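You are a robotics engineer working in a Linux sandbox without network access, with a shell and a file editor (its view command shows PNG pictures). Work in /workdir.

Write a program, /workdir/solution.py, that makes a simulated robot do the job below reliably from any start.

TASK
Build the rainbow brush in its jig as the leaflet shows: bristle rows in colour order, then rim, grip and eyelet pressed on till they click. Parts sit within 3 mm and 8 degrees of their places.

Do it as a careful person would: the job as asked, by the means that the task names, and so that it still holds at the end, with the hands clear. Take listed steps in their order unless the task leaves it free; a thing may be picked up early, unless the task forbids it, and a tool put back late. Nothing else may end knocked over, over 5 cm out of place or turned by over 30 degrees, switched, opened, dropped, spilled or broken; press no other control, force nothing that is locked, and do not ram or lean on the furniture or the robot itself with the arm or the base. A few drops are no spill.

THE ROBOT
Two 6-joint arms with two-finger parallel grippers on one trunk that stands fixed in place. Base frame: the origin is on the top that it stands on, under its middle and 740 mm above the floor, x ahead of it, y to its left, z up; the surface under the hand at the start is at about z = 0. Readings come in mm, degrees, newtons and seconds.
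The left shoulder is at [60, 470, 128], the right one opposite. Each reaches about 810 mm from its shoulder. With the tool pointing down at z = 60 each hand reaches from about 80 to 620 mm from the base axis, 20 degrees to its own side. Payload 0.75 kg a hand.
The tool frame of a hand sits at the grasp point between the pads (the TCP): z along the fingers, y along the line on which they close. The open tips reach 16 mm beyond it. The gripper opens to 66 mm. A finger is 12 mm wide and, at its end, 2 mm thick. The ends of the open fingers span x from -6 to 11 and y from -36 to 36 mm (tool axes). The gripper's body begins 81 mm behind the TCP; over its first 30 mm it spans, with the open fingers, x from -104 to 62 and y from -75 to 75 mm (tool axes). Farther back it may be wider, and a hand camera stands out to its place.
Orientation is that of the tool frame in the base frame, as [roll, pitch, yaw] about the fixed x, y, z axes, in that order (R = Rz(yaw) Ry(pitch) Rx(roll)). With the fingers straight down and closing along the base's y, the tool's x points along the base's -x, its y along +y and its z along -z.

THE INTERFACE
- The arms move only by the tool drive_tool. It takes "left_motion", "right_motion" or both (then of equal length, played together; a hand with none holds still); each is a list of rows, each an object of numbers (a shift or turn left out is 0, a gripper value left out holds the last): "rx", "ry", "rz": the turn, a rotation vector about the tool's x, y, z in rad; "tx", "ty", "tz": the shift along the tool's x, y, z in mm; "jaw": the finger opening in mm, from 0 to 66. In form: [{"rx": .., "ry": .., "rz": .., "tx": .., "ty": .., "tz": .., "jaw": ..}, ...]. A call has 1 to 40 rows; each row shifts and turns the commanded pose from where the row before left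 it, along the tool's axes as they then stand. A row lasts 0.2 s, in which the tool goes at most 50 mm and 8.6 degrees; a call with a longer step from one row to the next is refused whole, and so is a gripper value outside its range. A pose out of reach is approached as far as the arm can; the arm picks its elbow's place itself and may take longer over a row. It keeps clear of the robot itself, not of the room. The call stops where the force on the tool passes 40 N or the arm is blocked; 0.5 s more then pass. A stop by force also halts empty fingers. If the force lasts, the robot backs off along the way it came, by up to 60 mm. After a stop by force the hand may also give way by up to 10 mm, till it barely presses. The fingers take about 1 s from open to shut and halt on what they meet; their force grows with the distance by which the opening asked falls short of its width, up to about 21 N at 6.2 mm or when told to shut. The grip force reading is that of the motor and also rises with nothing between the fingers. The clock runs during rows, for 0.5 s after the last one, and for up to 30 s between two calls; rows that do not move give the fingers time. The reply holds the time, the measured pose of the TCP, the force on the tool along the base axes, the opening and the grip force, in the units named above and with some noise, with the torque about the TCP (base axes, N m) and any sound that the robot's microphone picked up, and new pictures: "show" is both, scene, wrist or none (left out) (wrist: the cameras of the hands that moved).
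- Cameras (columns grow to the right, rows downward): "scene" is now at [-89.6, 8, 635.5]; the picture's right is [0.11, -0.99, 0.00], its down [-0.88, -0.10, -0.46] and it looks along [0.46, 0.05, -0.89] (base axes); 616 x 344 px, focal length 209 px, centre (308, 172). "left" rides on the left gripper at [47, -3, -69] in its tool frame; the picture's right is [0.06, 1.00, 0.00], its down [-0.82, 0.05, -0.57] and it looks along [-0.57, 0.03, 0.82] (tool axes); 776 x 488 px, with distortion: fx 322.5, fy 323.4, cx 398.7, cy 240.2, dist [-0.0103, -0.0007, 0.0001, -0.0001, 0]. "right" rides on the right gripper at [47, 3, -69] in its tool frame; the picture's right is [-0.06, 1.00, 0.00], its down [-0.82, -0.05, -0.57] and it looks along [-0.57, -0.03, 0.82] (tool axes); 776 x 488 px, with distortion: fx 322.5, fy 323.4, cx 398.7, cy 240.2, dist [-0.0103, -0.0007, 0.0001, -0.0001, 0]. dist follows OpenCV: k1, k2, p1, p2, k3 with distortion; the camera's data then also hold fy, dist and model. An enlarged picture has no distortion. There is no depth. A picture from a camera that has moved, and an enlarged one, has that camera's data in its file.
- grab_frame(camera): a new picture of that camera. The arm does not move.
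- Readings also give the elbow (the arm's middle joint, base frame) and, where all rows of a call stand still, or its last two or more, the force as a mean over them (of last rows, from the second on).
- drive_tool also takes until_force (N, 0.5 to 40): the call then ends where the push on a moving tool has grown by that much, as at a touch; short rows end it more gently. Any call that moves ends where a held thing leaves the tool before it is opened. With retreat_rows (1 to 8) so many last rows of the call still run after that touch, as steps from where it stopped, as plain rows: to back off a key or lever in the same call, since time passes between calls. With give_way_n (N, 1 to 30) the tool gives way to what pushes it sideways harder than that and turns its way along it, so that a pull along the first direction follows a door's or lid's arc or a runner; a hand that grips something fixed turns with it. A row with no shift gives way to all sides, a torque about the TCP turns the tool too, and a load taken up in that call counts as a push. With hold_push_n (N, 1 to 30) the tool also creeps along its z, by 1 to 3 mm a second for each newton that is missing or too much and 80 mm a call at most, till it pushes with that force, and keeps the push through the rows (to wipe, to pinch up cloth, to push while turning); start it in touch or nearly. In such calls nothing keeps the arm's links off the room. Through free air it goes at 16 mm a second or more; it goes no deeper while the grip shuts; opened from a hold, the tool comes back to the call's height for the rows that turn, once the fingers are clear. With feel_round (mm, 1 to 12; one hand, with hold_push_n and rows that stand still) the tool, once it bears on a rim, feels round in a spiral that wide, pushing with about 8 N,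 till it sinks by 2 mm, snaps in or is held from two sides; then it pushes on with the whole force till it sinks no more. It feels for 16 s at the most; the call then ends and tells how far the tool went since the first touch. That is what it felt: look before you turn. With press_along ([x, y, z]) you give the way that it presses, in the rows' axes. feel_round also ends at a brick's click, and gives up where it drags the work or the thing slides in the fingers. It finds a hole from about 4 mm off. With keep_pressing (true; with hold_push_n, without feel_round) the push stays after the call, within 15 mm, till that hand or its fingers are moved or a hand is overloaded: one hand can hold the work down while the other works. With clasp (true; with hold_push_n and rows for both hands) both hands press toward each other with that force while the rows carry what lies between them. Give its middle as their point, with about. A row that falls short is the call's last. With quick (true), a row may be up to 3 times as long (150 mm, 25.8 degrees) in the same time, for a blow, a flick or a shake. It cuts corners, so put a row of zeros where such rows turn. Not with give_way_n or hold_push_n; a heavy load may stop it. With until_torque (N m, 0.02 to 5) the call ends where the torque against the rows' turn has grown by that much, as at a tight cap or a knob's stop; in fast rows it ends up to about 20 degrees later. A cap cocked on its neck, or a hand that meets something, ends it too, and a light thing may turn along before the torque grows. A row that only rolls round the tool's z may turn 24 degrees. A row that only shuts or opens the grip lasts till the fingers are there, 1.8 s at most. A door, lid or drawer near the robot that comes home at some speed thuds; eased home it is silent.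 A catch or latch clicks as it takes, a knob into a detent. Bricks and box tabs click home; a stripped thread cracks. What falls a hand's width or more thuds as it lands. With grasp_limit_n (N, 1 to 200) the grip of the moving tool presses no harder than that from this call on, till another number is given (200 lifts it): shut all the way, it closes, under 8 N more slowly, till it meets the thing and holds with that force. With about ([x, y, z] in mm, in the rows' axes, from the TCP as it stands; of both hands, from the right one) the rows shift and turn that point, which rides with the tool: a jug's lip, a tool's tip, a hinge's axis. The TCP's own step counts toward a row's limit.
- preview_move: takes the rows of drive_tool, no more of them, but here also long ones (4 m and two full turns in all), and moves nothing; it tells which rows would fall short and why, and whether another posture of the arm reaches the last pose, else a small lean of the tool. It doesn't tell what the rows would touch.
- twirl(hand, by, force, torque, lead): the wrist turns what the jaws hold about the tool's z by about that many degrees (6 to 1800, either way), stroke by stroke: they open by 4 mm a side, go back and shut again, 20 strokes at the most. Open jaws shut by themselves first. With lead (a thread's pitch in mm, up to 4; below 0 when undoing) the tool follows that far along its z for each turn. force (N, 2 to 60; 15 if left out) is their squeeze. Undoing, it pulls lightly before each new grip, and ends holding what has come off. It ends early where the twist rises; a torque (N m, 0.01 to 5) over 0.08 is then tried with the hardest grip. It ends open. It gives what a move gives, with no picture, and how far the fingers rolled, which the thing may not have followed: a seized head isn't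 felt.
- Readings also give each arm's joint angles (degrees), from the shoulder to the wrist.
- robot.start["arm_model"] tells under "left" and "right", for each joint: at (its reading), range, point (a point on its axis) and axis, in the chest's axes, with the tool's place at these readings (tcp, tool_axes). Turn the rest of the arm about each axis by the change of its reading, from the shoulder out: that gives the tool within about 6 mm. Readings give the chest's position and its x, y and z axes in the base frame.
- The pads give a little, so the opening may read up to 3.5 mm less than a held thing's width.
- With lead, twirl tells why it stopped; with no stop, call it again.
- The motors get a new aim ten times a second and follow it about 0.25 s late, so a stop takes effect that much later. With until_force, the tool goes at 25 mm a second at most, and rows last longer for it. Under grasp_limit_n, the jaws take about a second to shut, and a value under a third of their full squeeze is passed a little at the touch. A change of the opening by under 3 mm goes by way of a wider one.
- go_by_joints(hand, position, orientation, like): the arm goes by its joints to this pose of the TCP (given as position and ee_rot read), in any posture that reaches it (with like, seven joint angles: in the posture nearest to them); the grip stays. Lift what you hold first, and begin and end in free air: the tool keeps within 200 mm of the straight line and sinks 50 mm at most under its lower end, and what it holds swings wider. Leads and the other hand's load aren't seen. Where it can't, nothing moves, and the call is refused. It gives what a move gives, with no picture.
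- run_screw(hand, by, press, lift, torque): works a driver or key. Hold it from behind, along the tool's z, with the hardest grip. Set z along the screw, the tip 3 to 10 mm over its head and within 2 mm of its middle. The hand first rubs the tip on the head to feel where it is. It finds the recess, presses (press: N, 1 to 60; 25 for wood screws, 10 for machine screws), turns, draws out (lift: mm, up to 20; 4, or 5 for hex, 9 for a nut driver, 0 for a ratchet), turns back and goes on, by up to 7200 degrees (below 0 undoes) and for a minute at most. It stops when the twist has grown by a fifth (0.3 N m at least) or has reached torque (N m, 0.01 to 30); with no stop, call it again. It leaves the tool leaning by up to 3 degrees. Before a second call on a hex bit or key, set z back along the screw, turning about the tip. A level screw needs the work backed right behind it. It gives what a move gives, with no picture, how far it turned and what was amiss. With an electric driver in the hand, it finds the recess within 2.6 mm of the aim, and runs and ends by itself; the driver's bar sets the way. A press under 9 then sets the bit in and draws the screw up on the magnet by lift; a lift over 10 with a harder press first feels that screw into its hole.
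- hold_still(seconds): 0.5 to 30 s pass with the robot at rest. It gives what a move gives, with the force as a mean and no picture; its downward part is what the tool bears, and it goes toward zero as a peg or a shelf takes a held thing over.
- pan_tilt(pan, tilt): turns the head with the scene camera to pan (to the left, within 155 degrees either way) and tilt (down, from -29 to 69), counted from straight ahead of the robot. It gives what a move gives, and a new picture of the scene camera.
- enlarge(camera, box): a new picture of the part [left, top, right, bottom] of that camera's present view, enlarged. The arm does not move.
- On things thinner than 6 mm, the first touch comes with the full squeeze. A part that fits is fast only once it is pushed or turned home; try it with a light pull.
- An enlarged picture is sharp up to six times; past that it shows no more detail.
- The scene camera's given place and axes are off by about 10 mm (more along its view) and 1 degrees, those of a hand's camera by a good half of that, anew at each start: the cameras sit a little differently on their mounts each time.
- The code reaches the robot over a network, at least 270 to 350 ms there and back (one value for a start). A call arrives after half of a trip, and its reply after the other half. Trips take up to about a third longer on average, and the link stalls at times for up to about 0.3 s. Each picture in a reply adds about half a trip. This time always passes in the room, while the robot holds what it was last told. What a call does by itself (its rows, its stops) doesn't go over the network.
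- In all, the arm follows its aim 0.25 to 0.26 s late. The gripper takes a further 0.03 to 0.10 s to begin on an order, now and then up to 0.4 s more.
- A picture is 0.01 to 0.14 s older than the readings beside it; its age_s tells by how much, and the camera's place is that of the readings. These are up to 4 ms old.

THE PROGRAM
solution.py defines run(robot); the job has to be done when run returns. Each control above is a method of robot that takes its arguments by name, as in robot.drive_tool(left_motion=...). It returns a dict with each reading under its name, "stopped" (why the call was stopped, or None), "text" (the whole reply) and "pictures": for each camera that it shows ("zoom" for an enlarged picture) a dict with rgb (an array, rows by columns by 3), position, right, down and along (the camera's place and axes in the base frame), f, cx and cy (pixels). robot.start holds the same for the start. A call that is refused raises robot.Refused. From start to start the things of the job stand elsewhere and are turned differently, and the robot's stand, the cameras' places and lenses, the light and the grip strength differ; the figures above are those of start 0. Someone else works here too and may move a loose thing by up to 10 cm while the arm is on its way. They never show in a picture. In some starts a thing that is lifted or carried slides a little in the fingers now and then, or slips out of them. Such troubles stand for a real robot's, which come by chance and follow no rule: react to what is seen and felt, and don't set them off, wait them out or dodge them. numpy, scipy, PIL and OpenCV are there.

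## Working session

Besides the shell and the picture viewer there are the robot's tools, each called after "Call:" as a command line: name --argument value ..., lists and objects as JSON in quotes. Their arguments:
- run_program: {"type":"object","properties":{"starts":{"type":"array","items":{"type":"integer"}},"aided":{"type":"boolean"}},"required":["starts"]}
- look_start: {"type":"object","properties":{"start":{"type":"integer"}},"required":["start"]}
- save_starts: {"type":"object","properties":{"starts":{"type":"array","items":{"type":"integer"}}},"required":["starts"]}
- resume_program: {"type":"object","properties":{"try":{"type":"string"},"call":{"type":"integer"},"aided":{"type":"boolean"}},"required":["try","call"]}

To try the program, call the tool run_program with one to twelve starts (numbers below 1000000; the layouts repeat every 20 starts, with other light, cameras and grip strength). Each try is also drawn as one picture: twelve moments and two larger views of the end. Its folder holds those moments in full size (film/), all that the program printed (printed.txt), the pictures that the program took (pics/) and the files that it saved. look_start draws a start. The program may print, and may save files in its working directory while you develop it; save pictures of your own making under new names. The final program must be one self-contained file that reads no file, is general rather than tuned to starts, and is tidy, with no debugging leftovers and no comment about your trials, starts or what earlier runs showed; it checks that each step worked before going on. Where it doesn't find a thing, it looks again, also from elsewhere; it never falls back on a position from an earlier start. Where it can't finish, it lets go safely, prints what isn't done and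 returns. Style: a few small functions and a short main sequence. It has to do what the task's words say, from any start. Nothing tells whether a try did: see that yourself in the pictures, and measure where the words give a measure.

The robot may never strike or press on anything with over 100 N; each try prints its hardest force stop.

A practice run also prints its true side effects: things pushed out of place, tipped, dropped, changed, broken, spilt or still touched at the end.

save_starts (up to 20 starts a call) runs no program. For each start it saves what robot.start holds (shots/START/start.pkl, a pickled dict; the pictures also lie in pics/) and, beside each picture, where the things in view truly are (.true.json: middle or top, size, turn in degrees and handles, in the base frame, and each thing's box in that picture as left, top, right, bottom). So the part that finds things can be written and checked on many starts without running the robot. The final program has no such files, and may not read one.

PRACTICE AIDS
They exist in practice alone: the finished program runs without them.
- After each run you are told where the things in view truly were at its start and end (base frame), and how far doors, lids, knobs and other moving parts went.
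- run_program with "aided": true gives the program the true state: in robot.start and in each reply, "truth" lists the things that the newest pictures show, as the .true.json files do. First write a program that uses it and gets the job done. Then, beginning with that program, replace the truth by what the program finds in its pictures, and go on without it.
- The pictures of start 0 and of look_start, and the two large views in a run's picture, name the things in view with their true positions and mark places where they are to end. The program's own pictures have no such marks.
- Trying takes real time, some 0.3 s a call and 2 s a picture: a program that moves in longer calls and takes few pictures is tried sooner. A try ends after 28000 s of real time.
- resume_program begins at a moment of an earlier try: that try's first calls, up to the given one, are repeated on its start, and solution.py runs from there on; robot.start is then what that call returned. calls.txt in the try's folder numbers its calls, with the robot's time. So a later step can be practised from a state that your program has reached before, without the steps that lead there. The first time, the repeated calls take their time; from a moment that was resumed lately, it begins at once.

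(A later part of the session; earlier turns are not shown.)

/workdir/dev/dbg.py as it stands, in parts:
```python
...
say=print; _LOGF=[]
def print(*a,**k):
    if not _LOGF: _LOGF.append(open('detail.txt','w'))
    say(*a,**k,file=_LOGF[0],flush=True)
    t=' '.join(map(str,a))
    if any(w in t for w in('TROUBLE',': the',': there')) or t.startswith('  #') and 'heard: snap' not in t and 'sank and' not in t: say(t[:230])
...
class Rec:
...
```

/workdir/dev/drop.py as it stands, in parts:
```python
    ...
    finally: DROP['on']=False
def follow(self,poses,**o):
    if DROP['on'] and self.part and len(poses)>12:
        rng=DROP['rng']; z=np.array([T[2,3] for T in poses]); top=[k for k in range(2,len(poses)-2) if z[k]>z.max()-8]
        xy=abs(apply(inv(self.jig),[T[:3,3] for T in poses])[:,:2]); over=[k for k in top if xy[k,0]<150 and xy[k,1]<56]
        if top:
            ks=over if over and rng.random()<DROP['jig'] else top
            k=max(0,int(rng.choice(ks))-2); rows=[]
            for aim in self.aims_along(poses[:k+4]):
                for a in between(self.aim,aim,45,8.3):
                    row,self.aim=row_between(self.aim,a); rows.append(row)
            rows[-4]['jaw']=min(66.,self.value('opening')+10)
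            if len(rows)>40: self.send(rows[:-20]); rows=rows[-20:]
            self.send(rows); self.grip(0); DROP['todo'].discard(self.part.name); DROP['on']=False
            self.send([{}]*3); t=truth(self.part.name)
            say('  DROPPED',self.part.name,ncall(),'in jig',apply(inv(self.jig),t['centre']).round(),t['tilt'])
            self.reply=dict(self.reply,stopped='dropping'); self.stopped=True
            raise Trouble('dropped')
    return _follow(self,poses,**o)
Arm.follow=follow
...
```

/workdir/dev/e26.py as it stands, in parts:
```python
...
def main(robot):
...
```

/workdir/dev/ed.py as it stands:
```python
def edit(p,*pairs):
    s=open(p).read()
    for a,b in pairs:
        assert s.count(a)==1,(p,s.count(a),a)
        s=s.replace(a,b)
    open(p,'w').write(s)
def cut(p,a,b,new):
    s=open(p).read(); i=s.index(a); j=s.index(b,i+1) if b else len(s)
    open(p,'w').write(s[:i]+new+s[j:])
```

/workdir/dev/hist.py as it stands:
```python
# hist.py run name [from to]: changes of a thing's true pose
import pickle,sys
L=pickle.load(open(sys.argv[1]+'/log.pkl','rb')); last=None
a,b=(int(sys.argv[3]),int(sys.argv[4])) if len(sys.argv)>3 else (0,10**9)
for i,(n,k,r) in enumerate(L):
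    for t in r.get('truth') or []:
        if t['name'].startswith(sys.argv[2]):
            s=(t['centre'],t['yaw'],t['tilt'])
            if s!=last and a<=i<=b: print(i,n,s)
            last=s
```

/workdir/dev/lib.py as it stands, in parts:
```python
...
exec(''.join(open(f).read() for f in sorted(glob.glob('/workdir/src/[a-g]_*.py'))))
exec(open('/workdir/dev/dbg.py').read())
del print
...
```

Call:
run_program --starts '[118,119,120,121,122,123,124,125,126,127]' --aided true

```text
start 118: the program crashed; ended at 149 s after 93 calls; force stops 0; side effects: rb rim is still touched; picture: runs/042_start118/film.png
truly, at the start (base frame, mm): red bristle row middle [541.0, 52.0, 14.0], turned -121.0 degrees; orange bristle row middle [324.0, -389.0, 14.0], turned -12.0 degrees; yellow bristle row middle [412.0, 143.0, 14.0], turned -129.0 degrees; green bristle row middle [208.0, -299.0, 14.0], turned -94.0 degrees; teal bristle row middle [253.0, 28.0, 14.0], turned 79.0 degrees; blue bristle row middle [523.0, -139.0, 14.0], turned -21.0 degrees; purple bristle row middle [505.0, 93.0, 14.0], turned 149.0 degrees; brush rim middle [252.0, -200.0, 5.0], turned -120.0 degrees; handle grip middle [357.0, -133.0, 6.0], turned 85.0 degrees; hanging eyelet middle [280.0, -370.0, 7.0], turned -9.0 degrees; brush body middle [420.0, -36.0, 16.0], turned -90.0 degrees; eyelet stand middle [385.0, -350.0, 5.0], turned -90.0 degrees
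truly, at the end (base frame, mm): red bristle row middle [541.0, 52.0, 14.0], turned -121.0 degrees; orange bristle row middle [324.0, -389.0, 14.0], turned -12.0 degrees; yellow bristle row middle [412.0, 143.0, 14.0], turned -129.0 degrees; green bristle row middle [208.0, -299.0, 14.0], turned -94.0 degrees; teal bristle row middle [253.0, 28.0, 14.0], turned 79.0 degrees; blue bristle row middle [523.0, -139.0, 14.0], turned -21.0 degrees; purple bristle row middle [505.0, 93.0, 14.0], turned 149.0 degrees; brush rim middle [421.0, -92.0, 27.0], turned -90.0 degrees; handle grip middle [357.0, -133.0, 6.0], turned 85.0 degrees; hanging eyelet middle [280.0, -370.0, 7.0], turned -9.0 degrees; brush body middle [420.0, -36.0, 16.0], turned -90.0 degrees; eyelet stand middle [385.0, -350.0, 5.0], turned -90.0 degrees; leaflet middle [709.0, -37.0, 133.0], turned -91.0 degrees
no rows
  DROPPED brush rim 52 in jig [ 85. -77.   9.] 9
  TROUBLE 52 [([350.0, -123.0, 9.0], -93.0, 9)]
Traceback (most recent call last):
  File "solution.py", line 1519, in run
    try: main(Rec(robot))
         ~~~~^^^^^^^^^^^^
  File "solution.py", line 1575, in main
    try: build(b)
         ~~~~~^^^
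  File "solution.py", line 1453, in build
    advance(part, bench)
    ~~~~~~~^^^^^^^^^^^^^
  File "solution.py", line 1417, in advance
    Fitting(arm, home, bench.fitted).do()
    ~~~~~~~~~~~~~~~~~~~~~~~~~~~~~~~~~~~^^
  File "solution.py", line 1332, in do
    if self.attempt():
       ~~~~~~~~~~~~^^
  File "solution.py", line 1318, in attempt
    self.tilt_in()
    ~~~~~~~~~~~~^^
  File "solution.py", line 1309, in tilt_in
    arm.follow([self.hand(slack / 2, -2.5), self.hand(0, -3), self.hand(0, -4)], [push, push * 1.8, push * 1.8])
    ~~~~~~~~~~^^^^^^^^^^^^^^^^^^^^^^^^^^^^^^^^^^^^^^^^^^^^^^^^^^^^^^^^^^^^^^^^^^^^^^^^^^^^^^^^^^^^^^^^^^^^^^^^^^
TypeError: follow() takes 2 positional arguments but 3 were given

start 119: the program crashed; ended at 255 s after 147 calls; force stops 0; side effects: rb red is still touched; picture: runs/042_start119/film.png
truly, at the start (base frame, mm): red bristle row middle [583.0, 206.0, 14.0], turned -135.0 degrees; orange bristle row middle [276.0, -366.0, 14.0], turned -20.0 degrees; yellow bristle row middle [247.0, 2.0, 14.0], turned -101.0 degrees; green bristle row middle [323.0, -255.0, 14.0], turned -149.0 degrees; teal bristle row middle [405.0, 147.0, 14.0], turned -134.0 degrees; blue bristle row middle [425.0, -433.0, 14.0], turned -173.0 degrees; purple bristle row middle [536.0, 203.0, 14.0], turned -175.0 degrees; brush rim middle [104.0, -180.0, 5.0], turned 93.0 degrees; handle grip middle [126.0, 100.0, 6.0], turned 57.0 degrees; brush body middle [370.0, -86.0, 16.0], turned -90.0 degrees; leaflet middle [603.0, -117.0, 133.0], turned -83.0 degrees; eyelet stand middle [335.0, -400.0, 5.0], turned -90.0 degrees
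truly, at the end (base frame, mm): red bristle row middle [368.0, -100.0, 38.0], turned -90.0 degrees; orange bristle row middle [276.0, -366.0, 14.0], turned -20.0 degrees; yellow bristle row middle [247.0, 2.0, 14.0], turned -101.0 degrees; green bristle row middle [323.0, -255.0, 14.0], turned -149.0 degrees; teal bristle row middle [405.0, 147.0, 14.0], turned -134.0 degrees; blue bristle row middle [425.0, -433.0, 14.0], turned -173.0 degrees; purple bristle row middle [536.0, 203.0, 14.0], turned -175.0 degrees; brush rim middle [104.0, -180.0, 5.0], turned 93.0 degrees; handle grip middle [126.0, 100.0, 6.0], turned 57.0 degrees; brush body middle [370.0, -86.0, 16.0], turned -90.0 degrees; leaflet middle [603.0, -117.0, 133.0], turned -83.0 degrees; eyelet stand middle [335.0, -400.0, 5.0], turned -90.0 degrees
  #57 stopped in row 1 (left hand): the held thing left the tool; the commanded pose is now the measured one ['stopped in row 1 (left hand): the held thing left the tool; the commanded pose is now the measured one']
  DROPPED red bristle row 59 in jig [-328.    9.   14.] 0
  TROUBLE 59 [([377.0, 234.0, 14.0], -148.0, 0)]
Traceback (most recent call last):
  File "solution.py", line 1519, in run
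    try: main(Rec(robot))
         ~~~~^^^^^^^^^^^^
  File "solution.py", line 1575, in main
    try: build(b)
         ~~~~~^^^
  File "solution.py", line 1453, in build
    advance(part, bench)
    ~~~~~~~^^^^^^^^^^^^^
  File "solution.py", line 1417, in advance
    Fitting(arm, home, bench.fitted).do()
    ~~~~~~~~~~~~~~~~~~~~~~~~~~~~~~~~~~~^^
  File "solution.py", line 1332, in do
    if self.attempt():
       ~~~~~~~~~~~~^^
  File "solution.py", line 1318, in attempt
    self.tilt_in()
    ~~~~~~~~~~~~^^
  File "solution.py", line 1309, in tilt_in
    arm.follow([self.hand(slack / 2, -2.5), self.hand(0, -3), self.hand(0, -4)], [push, push * 1.8, push * 1.8])
    ~~~~~~~~~~^^^^^^^^^^^^^^^^^^^^^^^^^^^^^^^^^^^^^^^^^^^^^^^^^^^^^^^^^^^^^^^^^^^^^^^^^^^^^^^^^^^^^^^^^^^^^^^^^^
TypeError: follow() takes 2 positional arguments but 3 were given

start 120: the program crashed; ended at 153 s after 114 calls; force stops 0; side effects: rb rim is still touched; picture: runs/042_start120/film.png
truly, at the start (base frame, mm): red bristle row middle [241.0, 36.0, 14.0], turned 180.0 degrees; orange bristle row middle [238.0, -242.0, 14.0], turned 178.0 degrees; yellow bristle row middle [276.0, 296.0, 14.0], turned 49.0 degrees; green bristle row middle [453.0, -212.0, 14.0], turned -57.0 degrees; teal bristle row middle [271.0, -27.0, 14.0], turned 146.0 degrees; blue bristle row middle [484.0, -405.0, 14.0], turned 165.0 degrees; purple bristle row middle [336.0, 206.0, 14.0], turned -51.0 degrees; brush rim middle [134.0, -335.0, 5.0], turned 134.0 degrees; handle grip middle [493.0, 150.0, 6.0], turned -155.0 degrees; hanging eyelet middle [341.0, -295.0, 7.0], turned 63.0 degrees; brush body middle [370.0, -86.0, 16.0], turned -90.0 degrees; leaflet middle [616.0,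 -133.0, 133.0], turned -96.0 degrees; eyelet stand middle [335.0, -400.0, 5.0], turned -90.0 degrees
truly, at the end (base frame, mm): red bristle row middle [241.0, 36.0, 14.0], turned 180.0 degrees; orange bristle row middle [238.0, -242.0, 14.0], turned 178.0 degrees; yellow bristle row middle [276.0, 296.0, 14.0], turned 49.0 degrees; green bristle row middle [453.0, -212.0, 14.0], turned -57.0 degrees; teal bristle row middle [271.0, -27.0, 14.0], turned 146.0 degrees; blue bristle row middle [484.0, -405.0, 14.0], turned 165.0 degrees; purple bristle row middle [336.0, 206.0, 14.0], turned -51.0 degrees; brush rim middle [372.0, -141.0, 28.0], turned 90.0 degrees; handle grip middle [493.0, 150.0, 6.0], turned -155.0 degrees; hanging eyelet middle [341.0, -295.0, 7.0], turned 63.0 degrees; brush body middle [370.0, -86.0, 16.0], turned -90.0 degrees; leaflet middle [616.0, -133.0, 133.0], turned -96.0 degrees; eyelet stand middle [335.0, -400.0, 5.0], turned -90.0 degrees
no rows
  DROPPED brush rim 75 in jig [ 164. -225.    5.] 0
  TROUBLE 75 [([152.0, -253.0, 5.0], 80.0, 0)]
Traceback (most recent call last):
  File "solution.py", line 1519, in run
    try: main(Rec(robot))
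         ~~~~^^^^^^^^^^^^
  File "solution.py", line 1575, in main
    try: build(b)
         ~~~~~^^^
  File "solution.py", line 1453, in build
    advance(part, bench)
    ~~~~~~~^^^^^^^^^^^^^
  File "solution.py", line 1417, in advance
    Fitting(arm, home, bench.fitted).do()
    ~~~~~~~~~~~~~~~~~~~~~~~~~~~~~~~~~~~^^
  File "solution.py", line 1332, in do
    if self.attempt():
       ~~~~~~~~~~~~^^
  File "solution.py", line 1318, in attempt
    self.tilt_in()
    ~~~~~~~~~~~~^^
  File "solution.py", line 1309, in tilt_in
    arm.follow([self.hand(slack / 2, -2.5), self.hand(0, -3), self.hand(0, -4)], [push, push * 1.8, push * 1.8])
    ~~~~~~~~~~^^^^^^^^^^^^^^^^^^^^^^^^^^^^^^^^^^^^^^^^^^^^^^^^^^^^^^^^^^^^^^^^^^^^^^^^^^^^^^^^^^^^^^^^^^^^^^^^^^
TypeError: follow() takes 2 positional arguments but 3 were given

start 121: the program crashed; ended at 161 s after 98 calls; force stops 0; side effects: rb red is still touched; picture: runs/042_start121/film.png
truly, at the start (base frame, mm): red bristle row middle [142.0, -16.0, 14.0], turned -159.0 degrees; orange bristle row middle [278.0, -386.0, 14.0], turned 141.0 degrees; yellow bristle row middle [433.0, 186.0, 14.0], turned -65.0 degrees; green bristle row middle [545.0, -475.0, 14.0], turned 103.0 degrees; teal bristle row middle [494.0, 190.0, 14.0], turned 161.0 degrees; blue bristle row middle [418.0, -352.0, 14.0], turned -70.0 degrees; purple bristle row middle [515.0, -24.0, 14.0], turned 62.0 degrees; brush rim middle [224.0, -104.0, 5.0], turned 94.0 degrees; handle grip middle [190.0, 115.0, 6.0], turned -13.0 degrees; hanging eyelet middle [456.0, -161.0, 7.0], turned -96.0 degrees; brush body middle [370.0, -86.0, 16.0], turned -90.0 degrees; leaflet middle [663.0, 29.0, 133.0], turned -91.0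 degrees; eyelet stand middle [335.0, -400.0, 5.0], turned -90.0 degrees
truly, at the end (base frame, mm): red bristle row middle [369.0, -99.0, 39.0], turned -90.0 degrees; orange bristle row middle [278.0, -386.0, 14.0], turned 141.0 degrees; yellow bristle row middle [433.0, 186.0, 14.0], turned -65.0 degrees; green bristle row middle [545.0, -475.0, 14.0], turned 103.0 degrees; teal bristle row middle [494.0, 190.0, 14.0], turned 161.0 degrees; blue bristle row middle [418.0, -352.0, 14.0], turned -70.0 degrees; purple bristle row middle [515.0, -24.0, 14.0], turned 62.0 degrees; brush rim middle [224.0, -105.0, 5.0], turned 94.0 degrees; handle grip middle [190.0, 115.0, 6.0], turned -13.0 degrees; hanging eyelet middle [456.0, -161.0, 7.0], turned -96.0 degrees; brush body middle [370.0, -86.0, 16.0], turned -90.0 degrees; eyelet stand middle [335.0, -400.0, 5.0], turned -90.0 degrees; leaflet middle [663.0, 29.0, 133.0], turned -91.0 degrees
  DROPPED red bristle row 54 in jig [-162. -200.   14.] 0
  TROUBLE 54 [([178.0, 75.0, 14.0], -161.0, 0)]
Traceback (most recent call last):
  File "solution.py", line 1519, in run
    try: main(Rec(robot))
         ~~~~^^^^^^^^^^^^
  File "solution.py", line 1575, in main
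    try: build(b)
         ~~~~~^^^
  File "solution.py", line 1453, in build
    advance(part, bench)
    ~~~~~~~^^^^^^^^^^^^^
  File "solution.py", line 1417, in advance
    Fitting(arm, home, bench.fitted).do()
    ~~~~~~~~~~~~~~~~~~~~~~~~~~~~~~~~~~~^^
  File "solution.py", line 1332, in do
    if self.attempt():
       ~~~~~~~~~~~~^^
  File "solution.py", line 1318, in attempt
    self.tilt_in()
    ~~~~~~~~~~~~^^
  File "solution.py", line 1309, in tilt_in
    arm.follow([self.hand(slack / 2, -2.5), self.hand(0, -3), self.hand(0, -4)], [push, push * 1.8, push * 1.8])
    ~~~~~~~~~~^^^^^^^^^^^^^^^^^^^^^^^^^^^^^^^^^^^^^^^^^^^^^^^^^^^^^^^^^^^^^^^^^^^^^^^^^^^^^^^^^^^^^^^^^^^^^^^^^^
TypeError: follow() takes 2 positional arguments but 3 were given

start 122: the program crashed; ended at 180 s after 132 calls; force stops 0; side effects: rb red is still touched; picture: runs/042_start122/film.png
truly, at the start (base frame, mm): red bristle row middle [165.0, 134.0, 14.0], turned 99.0 degrees; orange bristle row middle [516.0, -261.0, 14.0], turned -26.0 degrees; yellow bristle row middle [397.0, 382.0, 14.0], turned 68.0 degrees; green bristle row middle [392.0, -120.0, 14.0], turned 45.0 degrees; teal bristle row middle [103.0, 19.0, 14.0], turned 2.0 degrees; blue bristle row middle [435.0, -31.0, 14.0], turned 75.0 degrees; purple bristle row middle [246.0, 452.0, 14.0], turned 47.0 degrees; brush rim middle [255.0, -153.0, 5.0], turned 174.0 degrees; handle grip middle [374.0, 184.0, 6.0], turned -29.0 degrees; hanging eyelet middle [281.0, -233.0, 7.0], turned -31.0 degrees; brush body middle [320.0, 14.0, 16.0], turned -90.0 degrees; leaflet middle [608.0, 59.0, 133.0], turned -91.0 degrees; eyelet stand middle [285.0, -300.0, 5.0], turned -90.0 degrees
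truly, at the end (base frame, mm): red bristle row middle [320.0, -1.0, 39.0], turned 90.0 degrees; yellow bristle row middle [397.0, 382.0, 14.0], turned 68.0 degrees; green bristle row middle [392.0, -120.0, 14.0], turned 45.0 degrees; teal bristle row middle [103.0, 19.0, 14.0], turned 2.0 degrees; blue bristle row middle [435.0, -31.0, 14.0], turned 75.0 degrees; purple bristle row middle [246.0, 452.0, 14.0], turned 47.0 degrees; brush rim middle [255.0, -153.0, 5.0], turned 174.0 degrees; handle grip middle [374.0, 184.0, 6.0], turned -29.0 degrees; brush body middle [320.0, 14.0, 16.0], turned -90.0 degrees; leaflet middle [608.0, 59.0, 133.0], turned -91.0 degrees; eyelet stand middle [285.0, -300.0, 5.0], turned -90.0 degrees
  DROPPED red bristle row 86 in jig [ -88. -109.   14.] 0
  TROUBLE 86 [([220.0, 103.0, 14.0], 97.0, 0)]
Traceback (most recent call last):
  File "solution.py", line 1519, in run
    try: main(Rec(robot))
         ~~~~^^^^^^^^^^^^
  File "solution.py", line 1575, in main
    try: build(b)
         ~~~~~^^^
  File "solution.py", line 1453, in build
    advance(part, bench)
    ~~~~~~~^^^^^^^^^^^^^
  File "solution.py", line 1417, in advance
    Fitting(arm, home, bench.fitted).do()
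    ~~~~~~~~~~~~~~~~~~~~~~~~~~~~~~~~~~~^^
  File "solution.py", line 1332, in do
    if self.attempt():
       ~~~~~~~~~~~~^^
  File "solution.py", line 1318, in attempt
    self.tilt_in()
    ~~~~~~~~~~~~^^
  File "solution.py", line 1309, in tilt_in
    arm.follow([self.hand(slack / 2, -2.5), self.hand(0, -3), self.hand(0, -4)], [push, push * 1.8, push * 1.8])
    ~~~~~~~~~~^^^^^^^^^^^^^^^^^^^^^^^^^^^^^^^^^^^^^^^^^^^^^^^^^^^^^^^^^^^^^^^^^^^^^^^^^^^^^^^^^^^^^^^^^^^^^^^^^^
TypeError: follow() takes 2 positional arguments but 3 were given

start 123: the program crashed; ended at 205 s after 116 calls; force stops 0; side effects: rb red is still touched; picture: runs/042_start123/film.png
truly, at the start (base frame, mm): red bristle row middle [40.0, 189.0, 14.0], turned 69.0 degrees; orange bristle row middle [416.0, -116.0, 14.0], turned 124.0 degrees; yellow bristle row middle [164.0, 29.0, 14.0], turned -40.0 degrees; green bristle row middle [69.0, -103.0, 14.0], turned -125.0 degrees; teal bristle row middle [412.0, -55.0, 14.0], turned -118.0 degrees; blue bristle row middle [203.0, -117.0, 14.0], turned -58.0 degrees; purple bristle row middle [371.0, 165.0, 14.0], turned -154.0 degrees; brush rim middle [218.0, -216.0, 5.0], turned 2.0 degrees; handle grip middle [114.0, 185.0, 6.0], turned -31.0 degrees; hanging eyelet middle [85.0, -57.0, 7.0], turned 177.0 degrees; brush body middle [320.0, -36.0, 16.0], turned -90.0 degrees; leaflet middle [597.0, -47.0, 133.0], turned -93.0 degrees; eyelet stand middle [285.0, -350.0, 5.0], turned -90.0 degrees
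truly, at the end (base frame, mm): red bristle row middle [319.0, -49.0, 38.0], turned 90.0 degrees; orange bristle row middle [416.0, -116.0, 14.0], turned 124.0 degrees; yellow bristle row middle [164.0, 29.0, 14.0], turned -40.0 degrees; green bristle row middle [69.0, -103.0, 14.0], turned -125.0 degrees; teal bristle row middle [412.0, -55.0, 14.0], turned -118.0 degrees; blue bristle row middle [203.0, -117.0, 14.0], turned -58.0 degrees; purple bristle row middle [371.0, 165.0, 14.0], turned -154.0 degrees; brush rim middle [218.0, -216.0, 5.0], turned 2.0 degrees; handle grip middle [114.0, 185.0, 6.0], turned -31.0 degrees; hanging eyelet middle [85.0, -57.0, 7.0], turned 177.0 degrees; brush body middle [320.0, -36.0, 16.0], turned -90.0 degrees; leaflet middle [597.0, -47.0, 133.0], turned -93.0 degrees; eyelet stand middle [285.0, -350.0, 5.0], turned -90.0 degrees
  DROPPED red bristle row 55 in jig [-109. -200.   14.] 0
  TROUBLE 55 [([116.0, 71.0, 14.0], 35.0, 0)]
Traceback (most recent call last):
  File "solution.py", line 1519, in run
    try: main(Rec(robot))
         ~~~~^^^^^^^^^^^^
  File "solution.py", line 1575, in main
    try: build(b)
         ~~~~~^^^
  File "solution.py", line 1453, in build
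    advance(part, bench)
    ~~~~~~~^^^^^^^^^^^^^
  File "solution.py", line 1417, in advance
    Fitting(arm, home, bench.fitted).do()
    ~~~~~~~~~~~~~~~~~~~~~~~~~~~~~~~~~~~^^
  File "solution.py", line 1332, in do
    if self.attempt():
       ~~~~~~~~~~~~^^
  File "solution.py", line 1318, in attempt
    self.tilt_in()
    ~~~~~~~~~~~~^^
  File "solution.py", line 1309, in tilt_in
    arm.follow([self.hand(slack / 2, -2.5), self.hand(0, -3), self.hand(0, -4)], [push, push * 1.8, push * 1.8])
    ~~~~~~~~~~^^^^^^^^^^^^^^^^^^^^^^^^^^^^^^^^^^^^^^^^^^^^^^^^^^^^^^^^^^^^^^^^^^^^^^^^^^^^^^^^^^^^^^^^^^^^^^^^^^
TypeError: follow() takes 2 positional arguments but 3 were given

start 124: the program crashed; ended at 203 s after 123 calls; force stops 0; side effects: rb red is still touched; picture: runs/042_start124/film.png
truly, at the start (base frame, mm): red bristle row middle [288.0, 299.0, 14.0], turned -21.0 degrees; orange bristle row middle [296.0, -283.0, 14.0], turned 52.0 degrees; yellow bristle row middle [151.0, -57.0, 14.0], turned -23.0 degrees; green bristle row middle [290.0, -62.0, 14.0], turned -123.0 degrees; teal bristle row middle [499.0, 235.0, 14.0], turned 169.0 degrees; blue bristle row middle [204.0, -324.0, 14.0], turned -50.0 degrees; purple bristle row middle [325.0, 239.0, 14.0], turned 114.0 degrees; brush rim middle [172.0, -165.0, 5.0], turned 133.0 degrees; handle grip middle [441.0, 106.0, 6.0], turned -98.0 degrees; hanging eyelet middle [523.0, -80.0, 7.0], turned 100.0 degrees; brush body middle [370.0, -86.0, 16.0], turned -90.0 degrees; leaflet middle [661.0, -33.0, 133.0], turned -89.0 degrees; eyelet stand middle [335.0, -400.0, 5.0], turned -90.0 degrees
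truly, at the end (base frame, mm): red bristle row middle [368.0, -99.0, 38.0], turned -89.0 degrees; orange bristle row middle [296.0, -283.0, 14.0], turned 52.0 degrees; yellow bristle row middle [151.0, -57.0, 14.0], turned -23.0 degrees; green bristle row middle [290.0, -62.0, 14.0], turned -123.0 degrees; teal bristle row middle [499.0, 235.0, 14.0], turned 169.0 degrees; blue bristle row middle [204.0, -324.0, 14.0], turned -50.0 degrees; purple bristle row middle [325.0, 239.0, 14.0], turned 114.0 degrees; brush rim middle [172.0, -165.0, 5.0], turned 133.0 degrees; handle grip middle [441.0, 106.0, 6.0], turned -98.0 degrees; hanging eyelet middle [523.0, -80.0, 7.0], turned 100.0 degrees; brush body middle [370.0, -86.0, 16.0], turned -90.0 degrees; leaflet middle [661.0, -33.0, 133.0], turned -89.0 degrees; eyelet stand middle [335.0, -400.0, 5.0], turned -90.0 degrees
  DROPPED red bristle row 62 in jig [-163.  -50.   14.] 0
  TROUBLE 62 [([313.0, 72.0, 14.0], -141.0, 0)]
Traceback (most recent call last):
  File "solution.py", line 1519, in run
    try: main(Rec(robot))
         ~~~~^^^^^^^^^^^^
  File "solution.py", line 1575, in main
    try: build(b)
         ~~~~~^^^
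  File "solution.py", line 1453, in build
    advance(part, bench)
    ~~~~~~~^^^^^^^^^^^^^
  File "solution.py", line 1417, in advance
    Fitting(arm, home, bench.fitted).do()
    ~~~~~~~~~~~~~~~~~~~~~~~~~~~~~~~~~~~^^
  File "solution.py", line 1332, in do
    if self.attempt():
       ~~~~~~~~~~~~^^
  File "solution.py", line 1318, in attempt
    self.tilt_in()
    ~~~~~~~~~~~~^^
  File "solution.py", line 1309, in tilt_in
    arm.follow([self.hand(slack / 2, -2.5), self.hand(0, -3), self.hand(0, -4)], [push, push * 1.8, push * 1.8])
    ~~~~~~~~~~^^^^^^^^^^^^^^^^^^^^^^^^^^^^^^^^^^^^^^^^^^^^^^^^^^^^^^^^^^^^^^^^^^^^^^^^^^^^^^^^^^^^^^^^^^^^^^^^^^
TypeError: follow() takes 2 positional arguments but 3 were given

start 125: the program crashed; ended at 156 s after 99 calls; force stops 0; side effects: rb red is still touched; picture: runs/042_start125/film.png
truly, at the start (base frame, mm): red bristle row middle [246.0, 74.0, 14.0], turned 142.0 degrees; orange bristle row middle [457.0, -320.0, 14.0], turned 119.0 degrees; yellow bristle row middle [405.0, 282.0, 14.0], turned -127.0 degrees; green bristle row middle [447.0, -240.0, 14.0], turned 16.0 degrees; teal bristle row middle [256.0, 122.0, 14.0], turned 83.0 degrees; blue bristle row middle [410.0, -357.0, 14.0], turned 153.0 degrees; purple bristle row middle [322.0, 68.0, 14.0], turned -134.0 degrees; brush rim middle [393.0, -497.0, 5.0], turned -2.0 degrees; handle grip middle [194.0, -38.0, 6.0], turned 113.0 degrees; hanging eyelet middle [193.0, -216.0, 7.0], turned -32.0 degrees; brush body middle [370.0, -86.0, 16.0], turned -90.0 degrees; leaflet middle [651.0, -111.0, 133.0], turned -88.0 degrees; eyelet stand middle [335.0, -400.0, 5.0], turned -90.0 degrees
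truly, at the end (base frame, mm): red bristle row middle [371.0, -98.0, 40.0], turned 89.0 degrees; orange bristle row middle [457.0, -320.0, 14.0], turned 119.0 degrees; yellow bristle row middle [405.0, 282.0, 14.0], turned -127.0 degrees; green bristle row middle [447.0, -240.0, 14.0], turned 16.0 degrees; teal bristle row middle [256.0, 122.0, 14.0], turned 83.0 degrees; blue bristle row middle [410.0, -357.0, 14.0], turned 153.0 degrees; purple bristle row middle [322.0, 68.0, 14.0], turned -134.0 degrees; brush rim middle [393.0, -497.0, 5.0], turned -2.0 degrees; handle grip middle [194.0, -38.0, 6.0], turned 113.0 degrees; hanging eyelet middle [193.0, -216.0, 7.0], turned -32.0 degrees; brush body middle [370.0, -86.0, 16.0], turned -90.0 degrees; leaflet middle [651.0, -111.0, 133.0], turned -88.0 degrees; eyelet stand middle [335.0, -400.0, 5.0], turned -90.0 degrees
  DROPPED red bristle row 54 in jig [-159. -108.   14.] 0
  TROUBLE 54 [([248.0, 77.0, 14.0], 143.0, 0)]
Traceback (most recent call last):
  File "solution.py", line 1519, in run
    try: main(Rec(robot))
         ~~~~^^^^^^^^^^^^
  File "solution.py", line 1575, in main
    try: build(b)
         ~~~~~^^^
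  File "solution.py", line 1453, in build
    advance(part, bench)
    ~~~~~~~^^^^^^^^^^^^^
  File "solution.py", line 1417, in advance
    Fitting(arm, home, bench.fitted).do()
    ~~~~~~~~~~~~~~~~~~~~~~~~~~~~~~~~~~~^^
  File "solution.py", line 1332, in do
    if self.attempt():
       ~~~~~~~~~~~~^^
  File "solution.py", line 1318, in attempt
    self.tilt_in()
    ~~~~~~~~~~~~^^
  File "solution.py", line 1309, in tilt_in
    arm.follow([self.hand(slack / 2, -2.5), self.hand(0, -3), self.hand(0, -4)], [push, push * 1.8, push * 1.8])
    ~~~~~~~~~~^^^^^^^^^^^^^^^^^^^^^^^^^^^^^^^^^^^^^^^^^^^^^^^^^^^^^^^^^^^^^^^^^^^^^^^^^^^^^^^^^^^^^^^^^^^^^^^^^^
TypeError: follow() takes 2 positional arguments but 3 were given

start 126: the program crashed; ended at 248 s after 144 calls; force stops 0; side effects: rb red is still touched; picture: runs/042_start126/film.png
truly, at the start (base frame, mm): red bristle row middle [311.0, 169.0, 14.0], turned -149.0 degrees; orange bristle row middle [453.0, -25.0, 14.0], turned 110.0 degrees; yellow bristle row middle [205.0, 114.0, 14.0], turned 162.0 degrees; green bristle row middle [470.0, -202.0, 14.0], turned -120.0 degrees; teal bristle row middle [228.0, 46.0, 14.0], turned -115.0 degrees; purple bristle row middle [408.0, 201.0, 14.0], turned 133.0 degrees; brush rim middle [259.0, -176.0, 5.0], turned -97.0 degrees; handle grip middle [408.0, 105.0, 6.0], turned 68.0 degrees; hanging eyelet middle [393.0, -323.0, 7.0], turned -96.0 degrees; brush body middle [370.0, -86.0, 16.0], turned -90.0 degrees; leaflet middle [651.0, -15.0, 133.0], turned -90.0 degrees; eyelet stand middle [335.0, -400.0, 5.0], turned -90.0 degrees
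truly, at the end (base frame, mm): red bristle row middle [370.0, -100.0, 37.0], turned 90.0 degrees; orange bristle row middle [453.0, -25.0, 14.0], turned 110.0 degrees; yellow bristle row middle [205.0, 114.0, 14.0], turned 162.0 degrees; green bristle row middle [470.0, -202.0, 14.0], turned -120.0 degrees; teal bristle row middle [228.0, 46.0, 14.0], turned -115.0 degrees; blue bristle row middle [530.0, -425.0, 14.0], turned -117.0 degrees; purple bristle row middle [408.0, 201.0, 14.0], turned 133.0 degrees; brush rim middle [259.0, -176.0, 5.0], turned -97.0 degrees; handle grip middle [408.0, 105.0, 6.0], turned 68.0 degrees; brush body middle [370.0, -86.0, 16.0], turned -90.0 degrees; leaflet middle [651.0, -15.0, 133.0], turned -90.0 degrees; eyelet stand middle [335.0, -400.0, 5.0], turned -90.0 degrees
  DROPPED red bristle row 56 in jig [-224.  -67.   14.] 0
  TROUBLE 56 [([316.0, 144.0, 14.0], 180.0, 0)]
Traceback (most recent call last):
  File "solution.py", line 1519, in run
    try: main(Rec(robot))
         ~~~~^^^^^^^^^^^^
  File "solution.py", line 1575, in main
    try: build(b)
         ~~~~~^^^
  File "solution.py", line 1453, in build
    advance(part, bench)
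    ~~~~~~~^^^^^^^^^^^^^
  File "solution.py", line 1417, in advance
    Fitting(arm, home, bench.fitted).do()
    ~~~~~~~~~~~~~~~~~~~~~~~~~~~~~~~~~~~^^
  File "solution.py", line 1332, in do
    if self.attempt():
       ~~~~~~~~~~~~^^
  File "solution.py", line 1318, in attempt
    self.tilt_in()
    ~~~~~~~~~~~~^^
  File "solution.py", line 1309, in tilt_in
    arm.follow([self.hand(slack / 2, -2.5), self.hand(0, -3), self.hand(0, -4)], [push, push * 1.8, push * 1.8])
    ~~~~~~~~~~^^^^^^^^^^^^^^^^^^^^^^^^^^^^^^^^^^^^^^^^^^^^^^^^^^^^^^^^^^^^^^^^^^^^^^^^^^^^^^^^^^^^^^^^^^^^^^^^^^
TypeError: follow() takes 2 positional arguments but 3 were given

start 127: the program crashed; ended at 688 s after 385 calls; force stops 0; side effects: rb red is still touched; picture: runs/042_start127/film.png
truly, at the start (base frame, mm): red bristle row middle [292.0, 227.0, 14.0], turned -140.0 degrees; orange bristle row middle [329.0, -255.0, 14.0], turned -107.0 degrees; yellow bristle row middle [52.0, 84.0, 14.0], turned 4.0 degrees; green bristle row middle [137.0, -318.0, 14.0], turned -69.0 degrees; teal bristle row middle [240.0, 135.0, 14.0], turned -167.0 degrees; blue bristle row middle [191.0, -85.0, 14.0], turned 30.0 degrees; purple bristle row middle [96.0, 24.0, 14.0], turned -4.0 degrees; brush rim middle [128.0, -218.0, 5.0], turned 100.0 degrees; handle grip middle [261.0, 27.0, 6.0], turned 92.0 degrees; hanging eyelet middle [133.0, -51.0, 7.0], turned 50.0 degrees; brush body middle [320.0, -36.0, 16.0], turned -90.0 degrees; leaflet middle [551.0, -28.0, 133.0], turned -105.0 degrees; eyelet stand middle [285.0, -350.0, 5.0], turned -90.0 degrees
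truly, at the end (base frame, mm): red bristle row middle [318.0, -50.0, 37.0], turned -89.0 degrees; orange bristle row middle [329.0, -255.0, 14.0], turned -107.0 degrees; yellow bristle row middle [52.0, 84.0, 14.0], turned 4.0 degrees; green bristle row middle [137.0, -318.0, 14.0], turned -69.0 degrees; teal bristle row middle [240.0, 135.0, 14.0], turned -167.0 degrees; blue bristle row middle [191.0, -85.0, 14.0], turned 30.0 degrees; purple bristle row middle [96.0, 24.0, 14.0], turned -4.0 degrees; brush rim middle [128.0, -218.0, 5.0], turned 100.0 degrees; handle grip middle [261.0, 27.0, 6.0], turned 92.0 degrees; hanging eyelet middle [133.0, -51.0, 7.0], turned 50.0 degrees; brush body middle [320.0, -36.0, 16.0], turned -90.0 degrees; leaflet middle [551.0, -28.0, 133.0], turned -105.0 degrees; eyelet stand middle [285.0, -350.0, 5.0], turned -90.0 degrees
  DROPPED red bristle row 51 in jig [-188.  -25.    4.] 94
  TROUBLE 51 [([301.0, 147.0, 4.0], -150.0, 94)]
red bristle row: the red bristle row is not where it was
  TROUBLE 78 [([355.0, 151.0, 4.0], -158.0, 94)]
Traceback (most recent call last):
  File "solution.py", line 1519, in run
    try: main(Rec(robot))
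         ~~~~^^^^^^^^^^^^
  File "solution.py", line 1575, in main
    try: build(b)
         ~~~~~^^^
  File "solution.py", line 1453, in build
    advance(part, bench)
    ~~~~~~~^^^^^^^^^^^^^
  File "solution.py", line 1417, in advance
    Fitting(arm, home, bench.fitted).do()
    ~~~~~~~~~~~~~~~~~~~~~~~~~~~~~~~~~~~^^
  File "solution.py", line 1332, in do
    if self.attempt():
       ~~~~~~~~~~~~^^
  File "solution.py", line 1318, in attempt
    self.tilt_in()
    ~~~~~~~~~~~~^^
  File "solution.py", line 1309, in tilt_in
    arm.follow([self.hand(slack / 2, -2.5), self.hand(0, -3), self.hand(0, -4)], [push, push * 1.8, push * 1.8])
    ~~~~~~~~~~^^^^^^^^^^^^^^^^^^^^^^^^^^^^^^^^^^^^^^^^^^^^^^^^^^^^^^^^^^^^^^^^^^^^^^^^^^^^^^^^^^^^^^^^^^^^^^^^^^
TypeError: follow() takes 2 positional arguments but 3 were given
```

```bash
cd /workdir && sed -i 's/def follow(self,poses,\*\*o):/def follow(self,poses,*a_,**o):/; s/return _follow(self,poses,\*\*o)/return _follow(self,poses,*a_,**o)/' dev/drop.py dev/e26.py && python3 - <<'E'
exec(open('dev/ed.py').read())
edit('dev/dbg.py',("    try: main(Rec(robot))\n","    try: main(Rec(robot))\n    except Exception as e:\n        import traceback; print(traceback.format_exc().replace(': the',':the')); say('CRASH',repr(e)[:150],traceback.extract_tb(e.__traceback__)[-1][1:3])\n"))
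E
grep -E "find|shut|set down|TROUBLE|survey|: the" runs/042_start127/detail.txt | sed 's/  */ /g' | cut -c1-170; python3 dev/hist.py runs/042_start127 red | cut -c1-70 | head -40
```

```text
survey 12 {'red b': ([306.0, 224.0], 1), 'orang': ([343.0, -259.0], 1), 'yello': ([68.0, 81.0], 4), 'green': ([152.0, -322.0], 1), 'teal ': ([254.0, 132.0], 1), 'blue ': 
 find 38 ['0 0.97'] [298.7 222.6 -0.6 0. 0. 38.9] tilt 0 [([292.0, 227.0, 14.0], -140.0, 0)]
 shut 46 width 18.0 16.7 [ 0.3 -0.5 -0.7 0.3 -0.1 0.3]
 TROUBLE 51 [([301.0, 147.0, 4.0], -150.0, 94)]
survey 68 {'red b': ([324.0, 148.0], 1), 'orang': ([346.0, -260.0], 2), 'yello': ([68.0, 81.0], 4), 'green': ([152.0, -322.0], 1), 'teal ': ([254.0, 132.0], 1), 'blue ': 
 find 74 ['0 0.44', '91 0.79'] [ 315. 145.9 -1.4 -0. -0. -151.7] tilt 0 [([301.0, 147.0, 4.0], -150.0, 94)]
red bristle row: the red bristle row is not where it was
 TROUBLE 78 [([355.0, 151.0, 4.0], -158.0, 94)]
survey 93 {'red b': ([378.0, 151.0], 1), 'orang': ([344.0, -259.0], 1), 'yello': ([68.0, 81.0], 4), 'green': ([152.0, -322.0], 1), 'teal ': ([254.0, 132.0], 1), 'blue ': 
 find 99 ['0 0.13', '91 0.79'] [ 370. 147.4 -0.8 -0. -0. -159.8] tilt 0 [([355.0, 151.0, 4.0], -158.0, 94)]
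 shut 109 width 29.0 27.8 [-0. -0.1 0.6 -0.1 -0.3 -0. ]
 set down 118 [240. -20. 0. 0. 0. 30.] 18.2 [([232.0, -13.0, 4.0], 29.0, 94)]
 find 152 ['0 0.45', '91 0.93'] [231.6 -17. 0.2 0. 0. 27.6] tilt 0 [([232.0, -13.0, 4.0], 29.0, 94)]
 shut 162 width 29.0 27.8 [-0.8 0.7 0.6 0. -0.1 -0.1]
 set down 170 [220. 40. 0. 0. 0. 0.] 30.3 [([224.0, 47.0, 4.0], -1.0, 94)]
 find 179 ['0 0.20', '91 1.00'] [221.8 48.8 1.2 0. 0. -1.6] tilt 0 [([224.0, 47.0, 4.0], -1.0, 94)]
 shut 189 width 29.0 27.8 [-0.3 1. 1.4 -0.1 -0.2 0.3]
 set down 197 [180. 20. 0. 0. 0. -30.] 30.3 [([179.0, 18.0, 4.0], -31.0, 94)]
 find 206 ['0 0.14', '91 0.91'] [178.3 25. 0.7 0. 0. -31.4] tilt 0 [([179.0, 18.0, 4.0], -31.0, 94)]
 shut 216 width 29.0 27.8 [-0.5 -0.3 0.7 -0.2 -0.2 0. ]
 set down 224 [160. 60. 0. 0. 0. 60.] 30.3 [([159.0, 76.0, 4.0], 59.0, 94)]
 find 233 ['0 0.35', '91 0.88'] [161.9 69.7 0.8 0. 0. 58.1] tilt 0 [([159.0, 76.0, 4.0], 59.0, 94)]
 shut 243 width 29.0 27.8 [-1. 0.6 -1.4 -0.2 -0.2 -0. ]
 set down 251 [ 240. -160. 0. 0. 0. 0.] 42.5 [([238.0, -155.0, 4.0], 0.0, 94)]
 find 260 ['0 0.43', '91 0.98'] [ 235.6 -154.2 0.4 0. 0. -0.2] tilt 0 [([238.0, -155.0, 4.0], 0.0, 94)]
 shut 270 width 29.0 27.8 [ 0.1 -0.9 -0.8 0.3 0.1 -0. ]
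 set down 278 [ 180. -120. 0. 0. 0. 30.] 30.3 [([181.0, -110.0, 4.0], 29.0, 94)]
 find 287 ['0 0.46', '91 0.97'] [ 179. -114.1 1.2 0. 0. 28.5] tilt 0 [([181.0, -110.0, 4.0], 29.0, 94)]
 shut 297 width 29.0 27.8 [-0.8 -1. -0.5 -0.2 -0.1 -0.2]
 set down 305 [200. -20. 0. 0. 0. 30.] 30.3 [([202.0, -11.0, 4.0], 29.0, 94)]
 find 314 ['0 0.45', '91 0.99'] [200.6 -14.9 1.3 0. 0. 28.2] tilt 0 [([202.0, -11.0, 4.0], 29.0, 94)]
 shut 324 width 29.0 27.8 [ 0. -0.6 -2.1 0.4 0.2 -0.1]
 set down 332 [ 140. -100. 0. -0. -0. -120.] 36.4 [([121.0, -105.0, 4.0], -122.0, 94)]
 find 341 ['0 0.36', '91 0.96'] [ 132.2 -95.3 0.8 -0. -0. -121.8] tilt 0 [([121.0, -105.0, 4.0], -122.0, 94)]
 shut 351 width 29.0 27.8 [-1.5 -1.2 -0.5 0.3 -0.2 -0.1]
 set down 360 [ 100. -100. 0. 0. 0. 30.] 12.1 [([84.0, -99.0, 14.0], -149.0, 0)]
 find 369 ['0 0.96'] [ 90.2 -97. 1.3 0. 0. 30.2] tilt 0 [([84.0, -99.0, 14.0], -149.0, 0)]
 shut 378 width 18.0 16.7 [-0. -1. 0.4 0.2 -0.1 -0. ]
0 start ([292.0, 227.0, 14.0], -140.0, 0)
46 drive_tool ([292.0, 228.0, 14.0], -139.0, 1)
49 drive_tool ([301.0, 147.0, 4.0], -150.0, 94)
77 drive_tool ([355.0, 151.0, 4.0], -158.0, 94)
109 drive_tool ([356.0, 149.0, 4.0], -159.0, 94)
112 drive_tool ([221.0, -19.0, 58.0], -150.0, 21)
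113 drive_tool ([221.0, -19.0, 22.0], -150.0, 21)
115 drive_tool ([222.0, -19.0, 14.0], -152.0, 22)
116 drive_tool ([222.0, -19.0, 15.0], -152.0, 22)
117 drive_tool ([232.0, -13.0, 4.0], 29.0, 94)
162 drive_tool ([233.0, -12.0, 4.0], 28.0, 92)
163 preview_move ([233.0, -12.0, 4.0], 27.0, 92)
165 drive_tool ([213.0, 42.0, 27.0], 179.0, 31)
167 drive_tool ([213.0, 46.0, 21.0], 179.0, 30)
168 drive_tool ([213.0, 46.0, 21.0], 179.0, 31)
169 drive_tool ([224.0, 47.0, 4.0], -1.0, 94)
189 drive_tool ([224.0, 50.0, 5.0], -3.0, 94)
190 preview_move ([224.0, 50.0, 5.0], -4.0, 94)
192 drive_tool ([173.0, 22.0, 28.0], 150.0, 34)
194 drive_tool ([171.0, 23.0, 16.0], 149.0, 30)
195 drive_tool ([171.0, 23.0, 15.0], 149.0, 31)
196 drive_tool ([179.0, 18.0, 4.0], -31.0, 94)
216 drive_tool ([179.0, 18.0, 4.0], -29.0, 94)
219 drive_tool ([153.0, 68.0, 26.0], -121.0, 34)
221 drive_tool ([154.0, 68.0, 14.0], -122.0, 31)
222 drive_tool ([154.0, 67.0, 14.0], -122.0, 31)
223 drive_tool ([159.0, 76.0, 4.0], 59.0, 94)
243 drive_tool ([160.0, 76.0, 4.0], 66.0, 94)
246 drive_tool ([230.0, -158.0, 20.0], 178.0, 45)
248 drive_tool ([231.0, -155.0, 15.0], 179.0, 40)
249 drive_tool ([231.0, -155.0, 15.0], 180.0, 40)
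250 drive_tool ([238.0, -155.0, 4.0], 0.0, 94)
270 drive_tool ([238.0, -155.0, 4.0], 7.0, 94)
271 preview_move ([238.0, -155.0, 4.0], 7.0, 95)
273 drive_tool ([171.0, -115.0, 23.0], -152.0, 35)
275 drive_tool ([172.0, -115.0, 14.0], -152.0, 30)
277 drive_tool ([181.0, -110.0, 4.0], 29.0, 94)
297 drive_tool ([182.0, -111.0, 4.0], 29.0, 94)
300 drive_tool ([193.0, -14.0, 27.0], -150.0, 33)
301 enlarge ([193.0, -14.0, 27.0], -151.0, 33)
```

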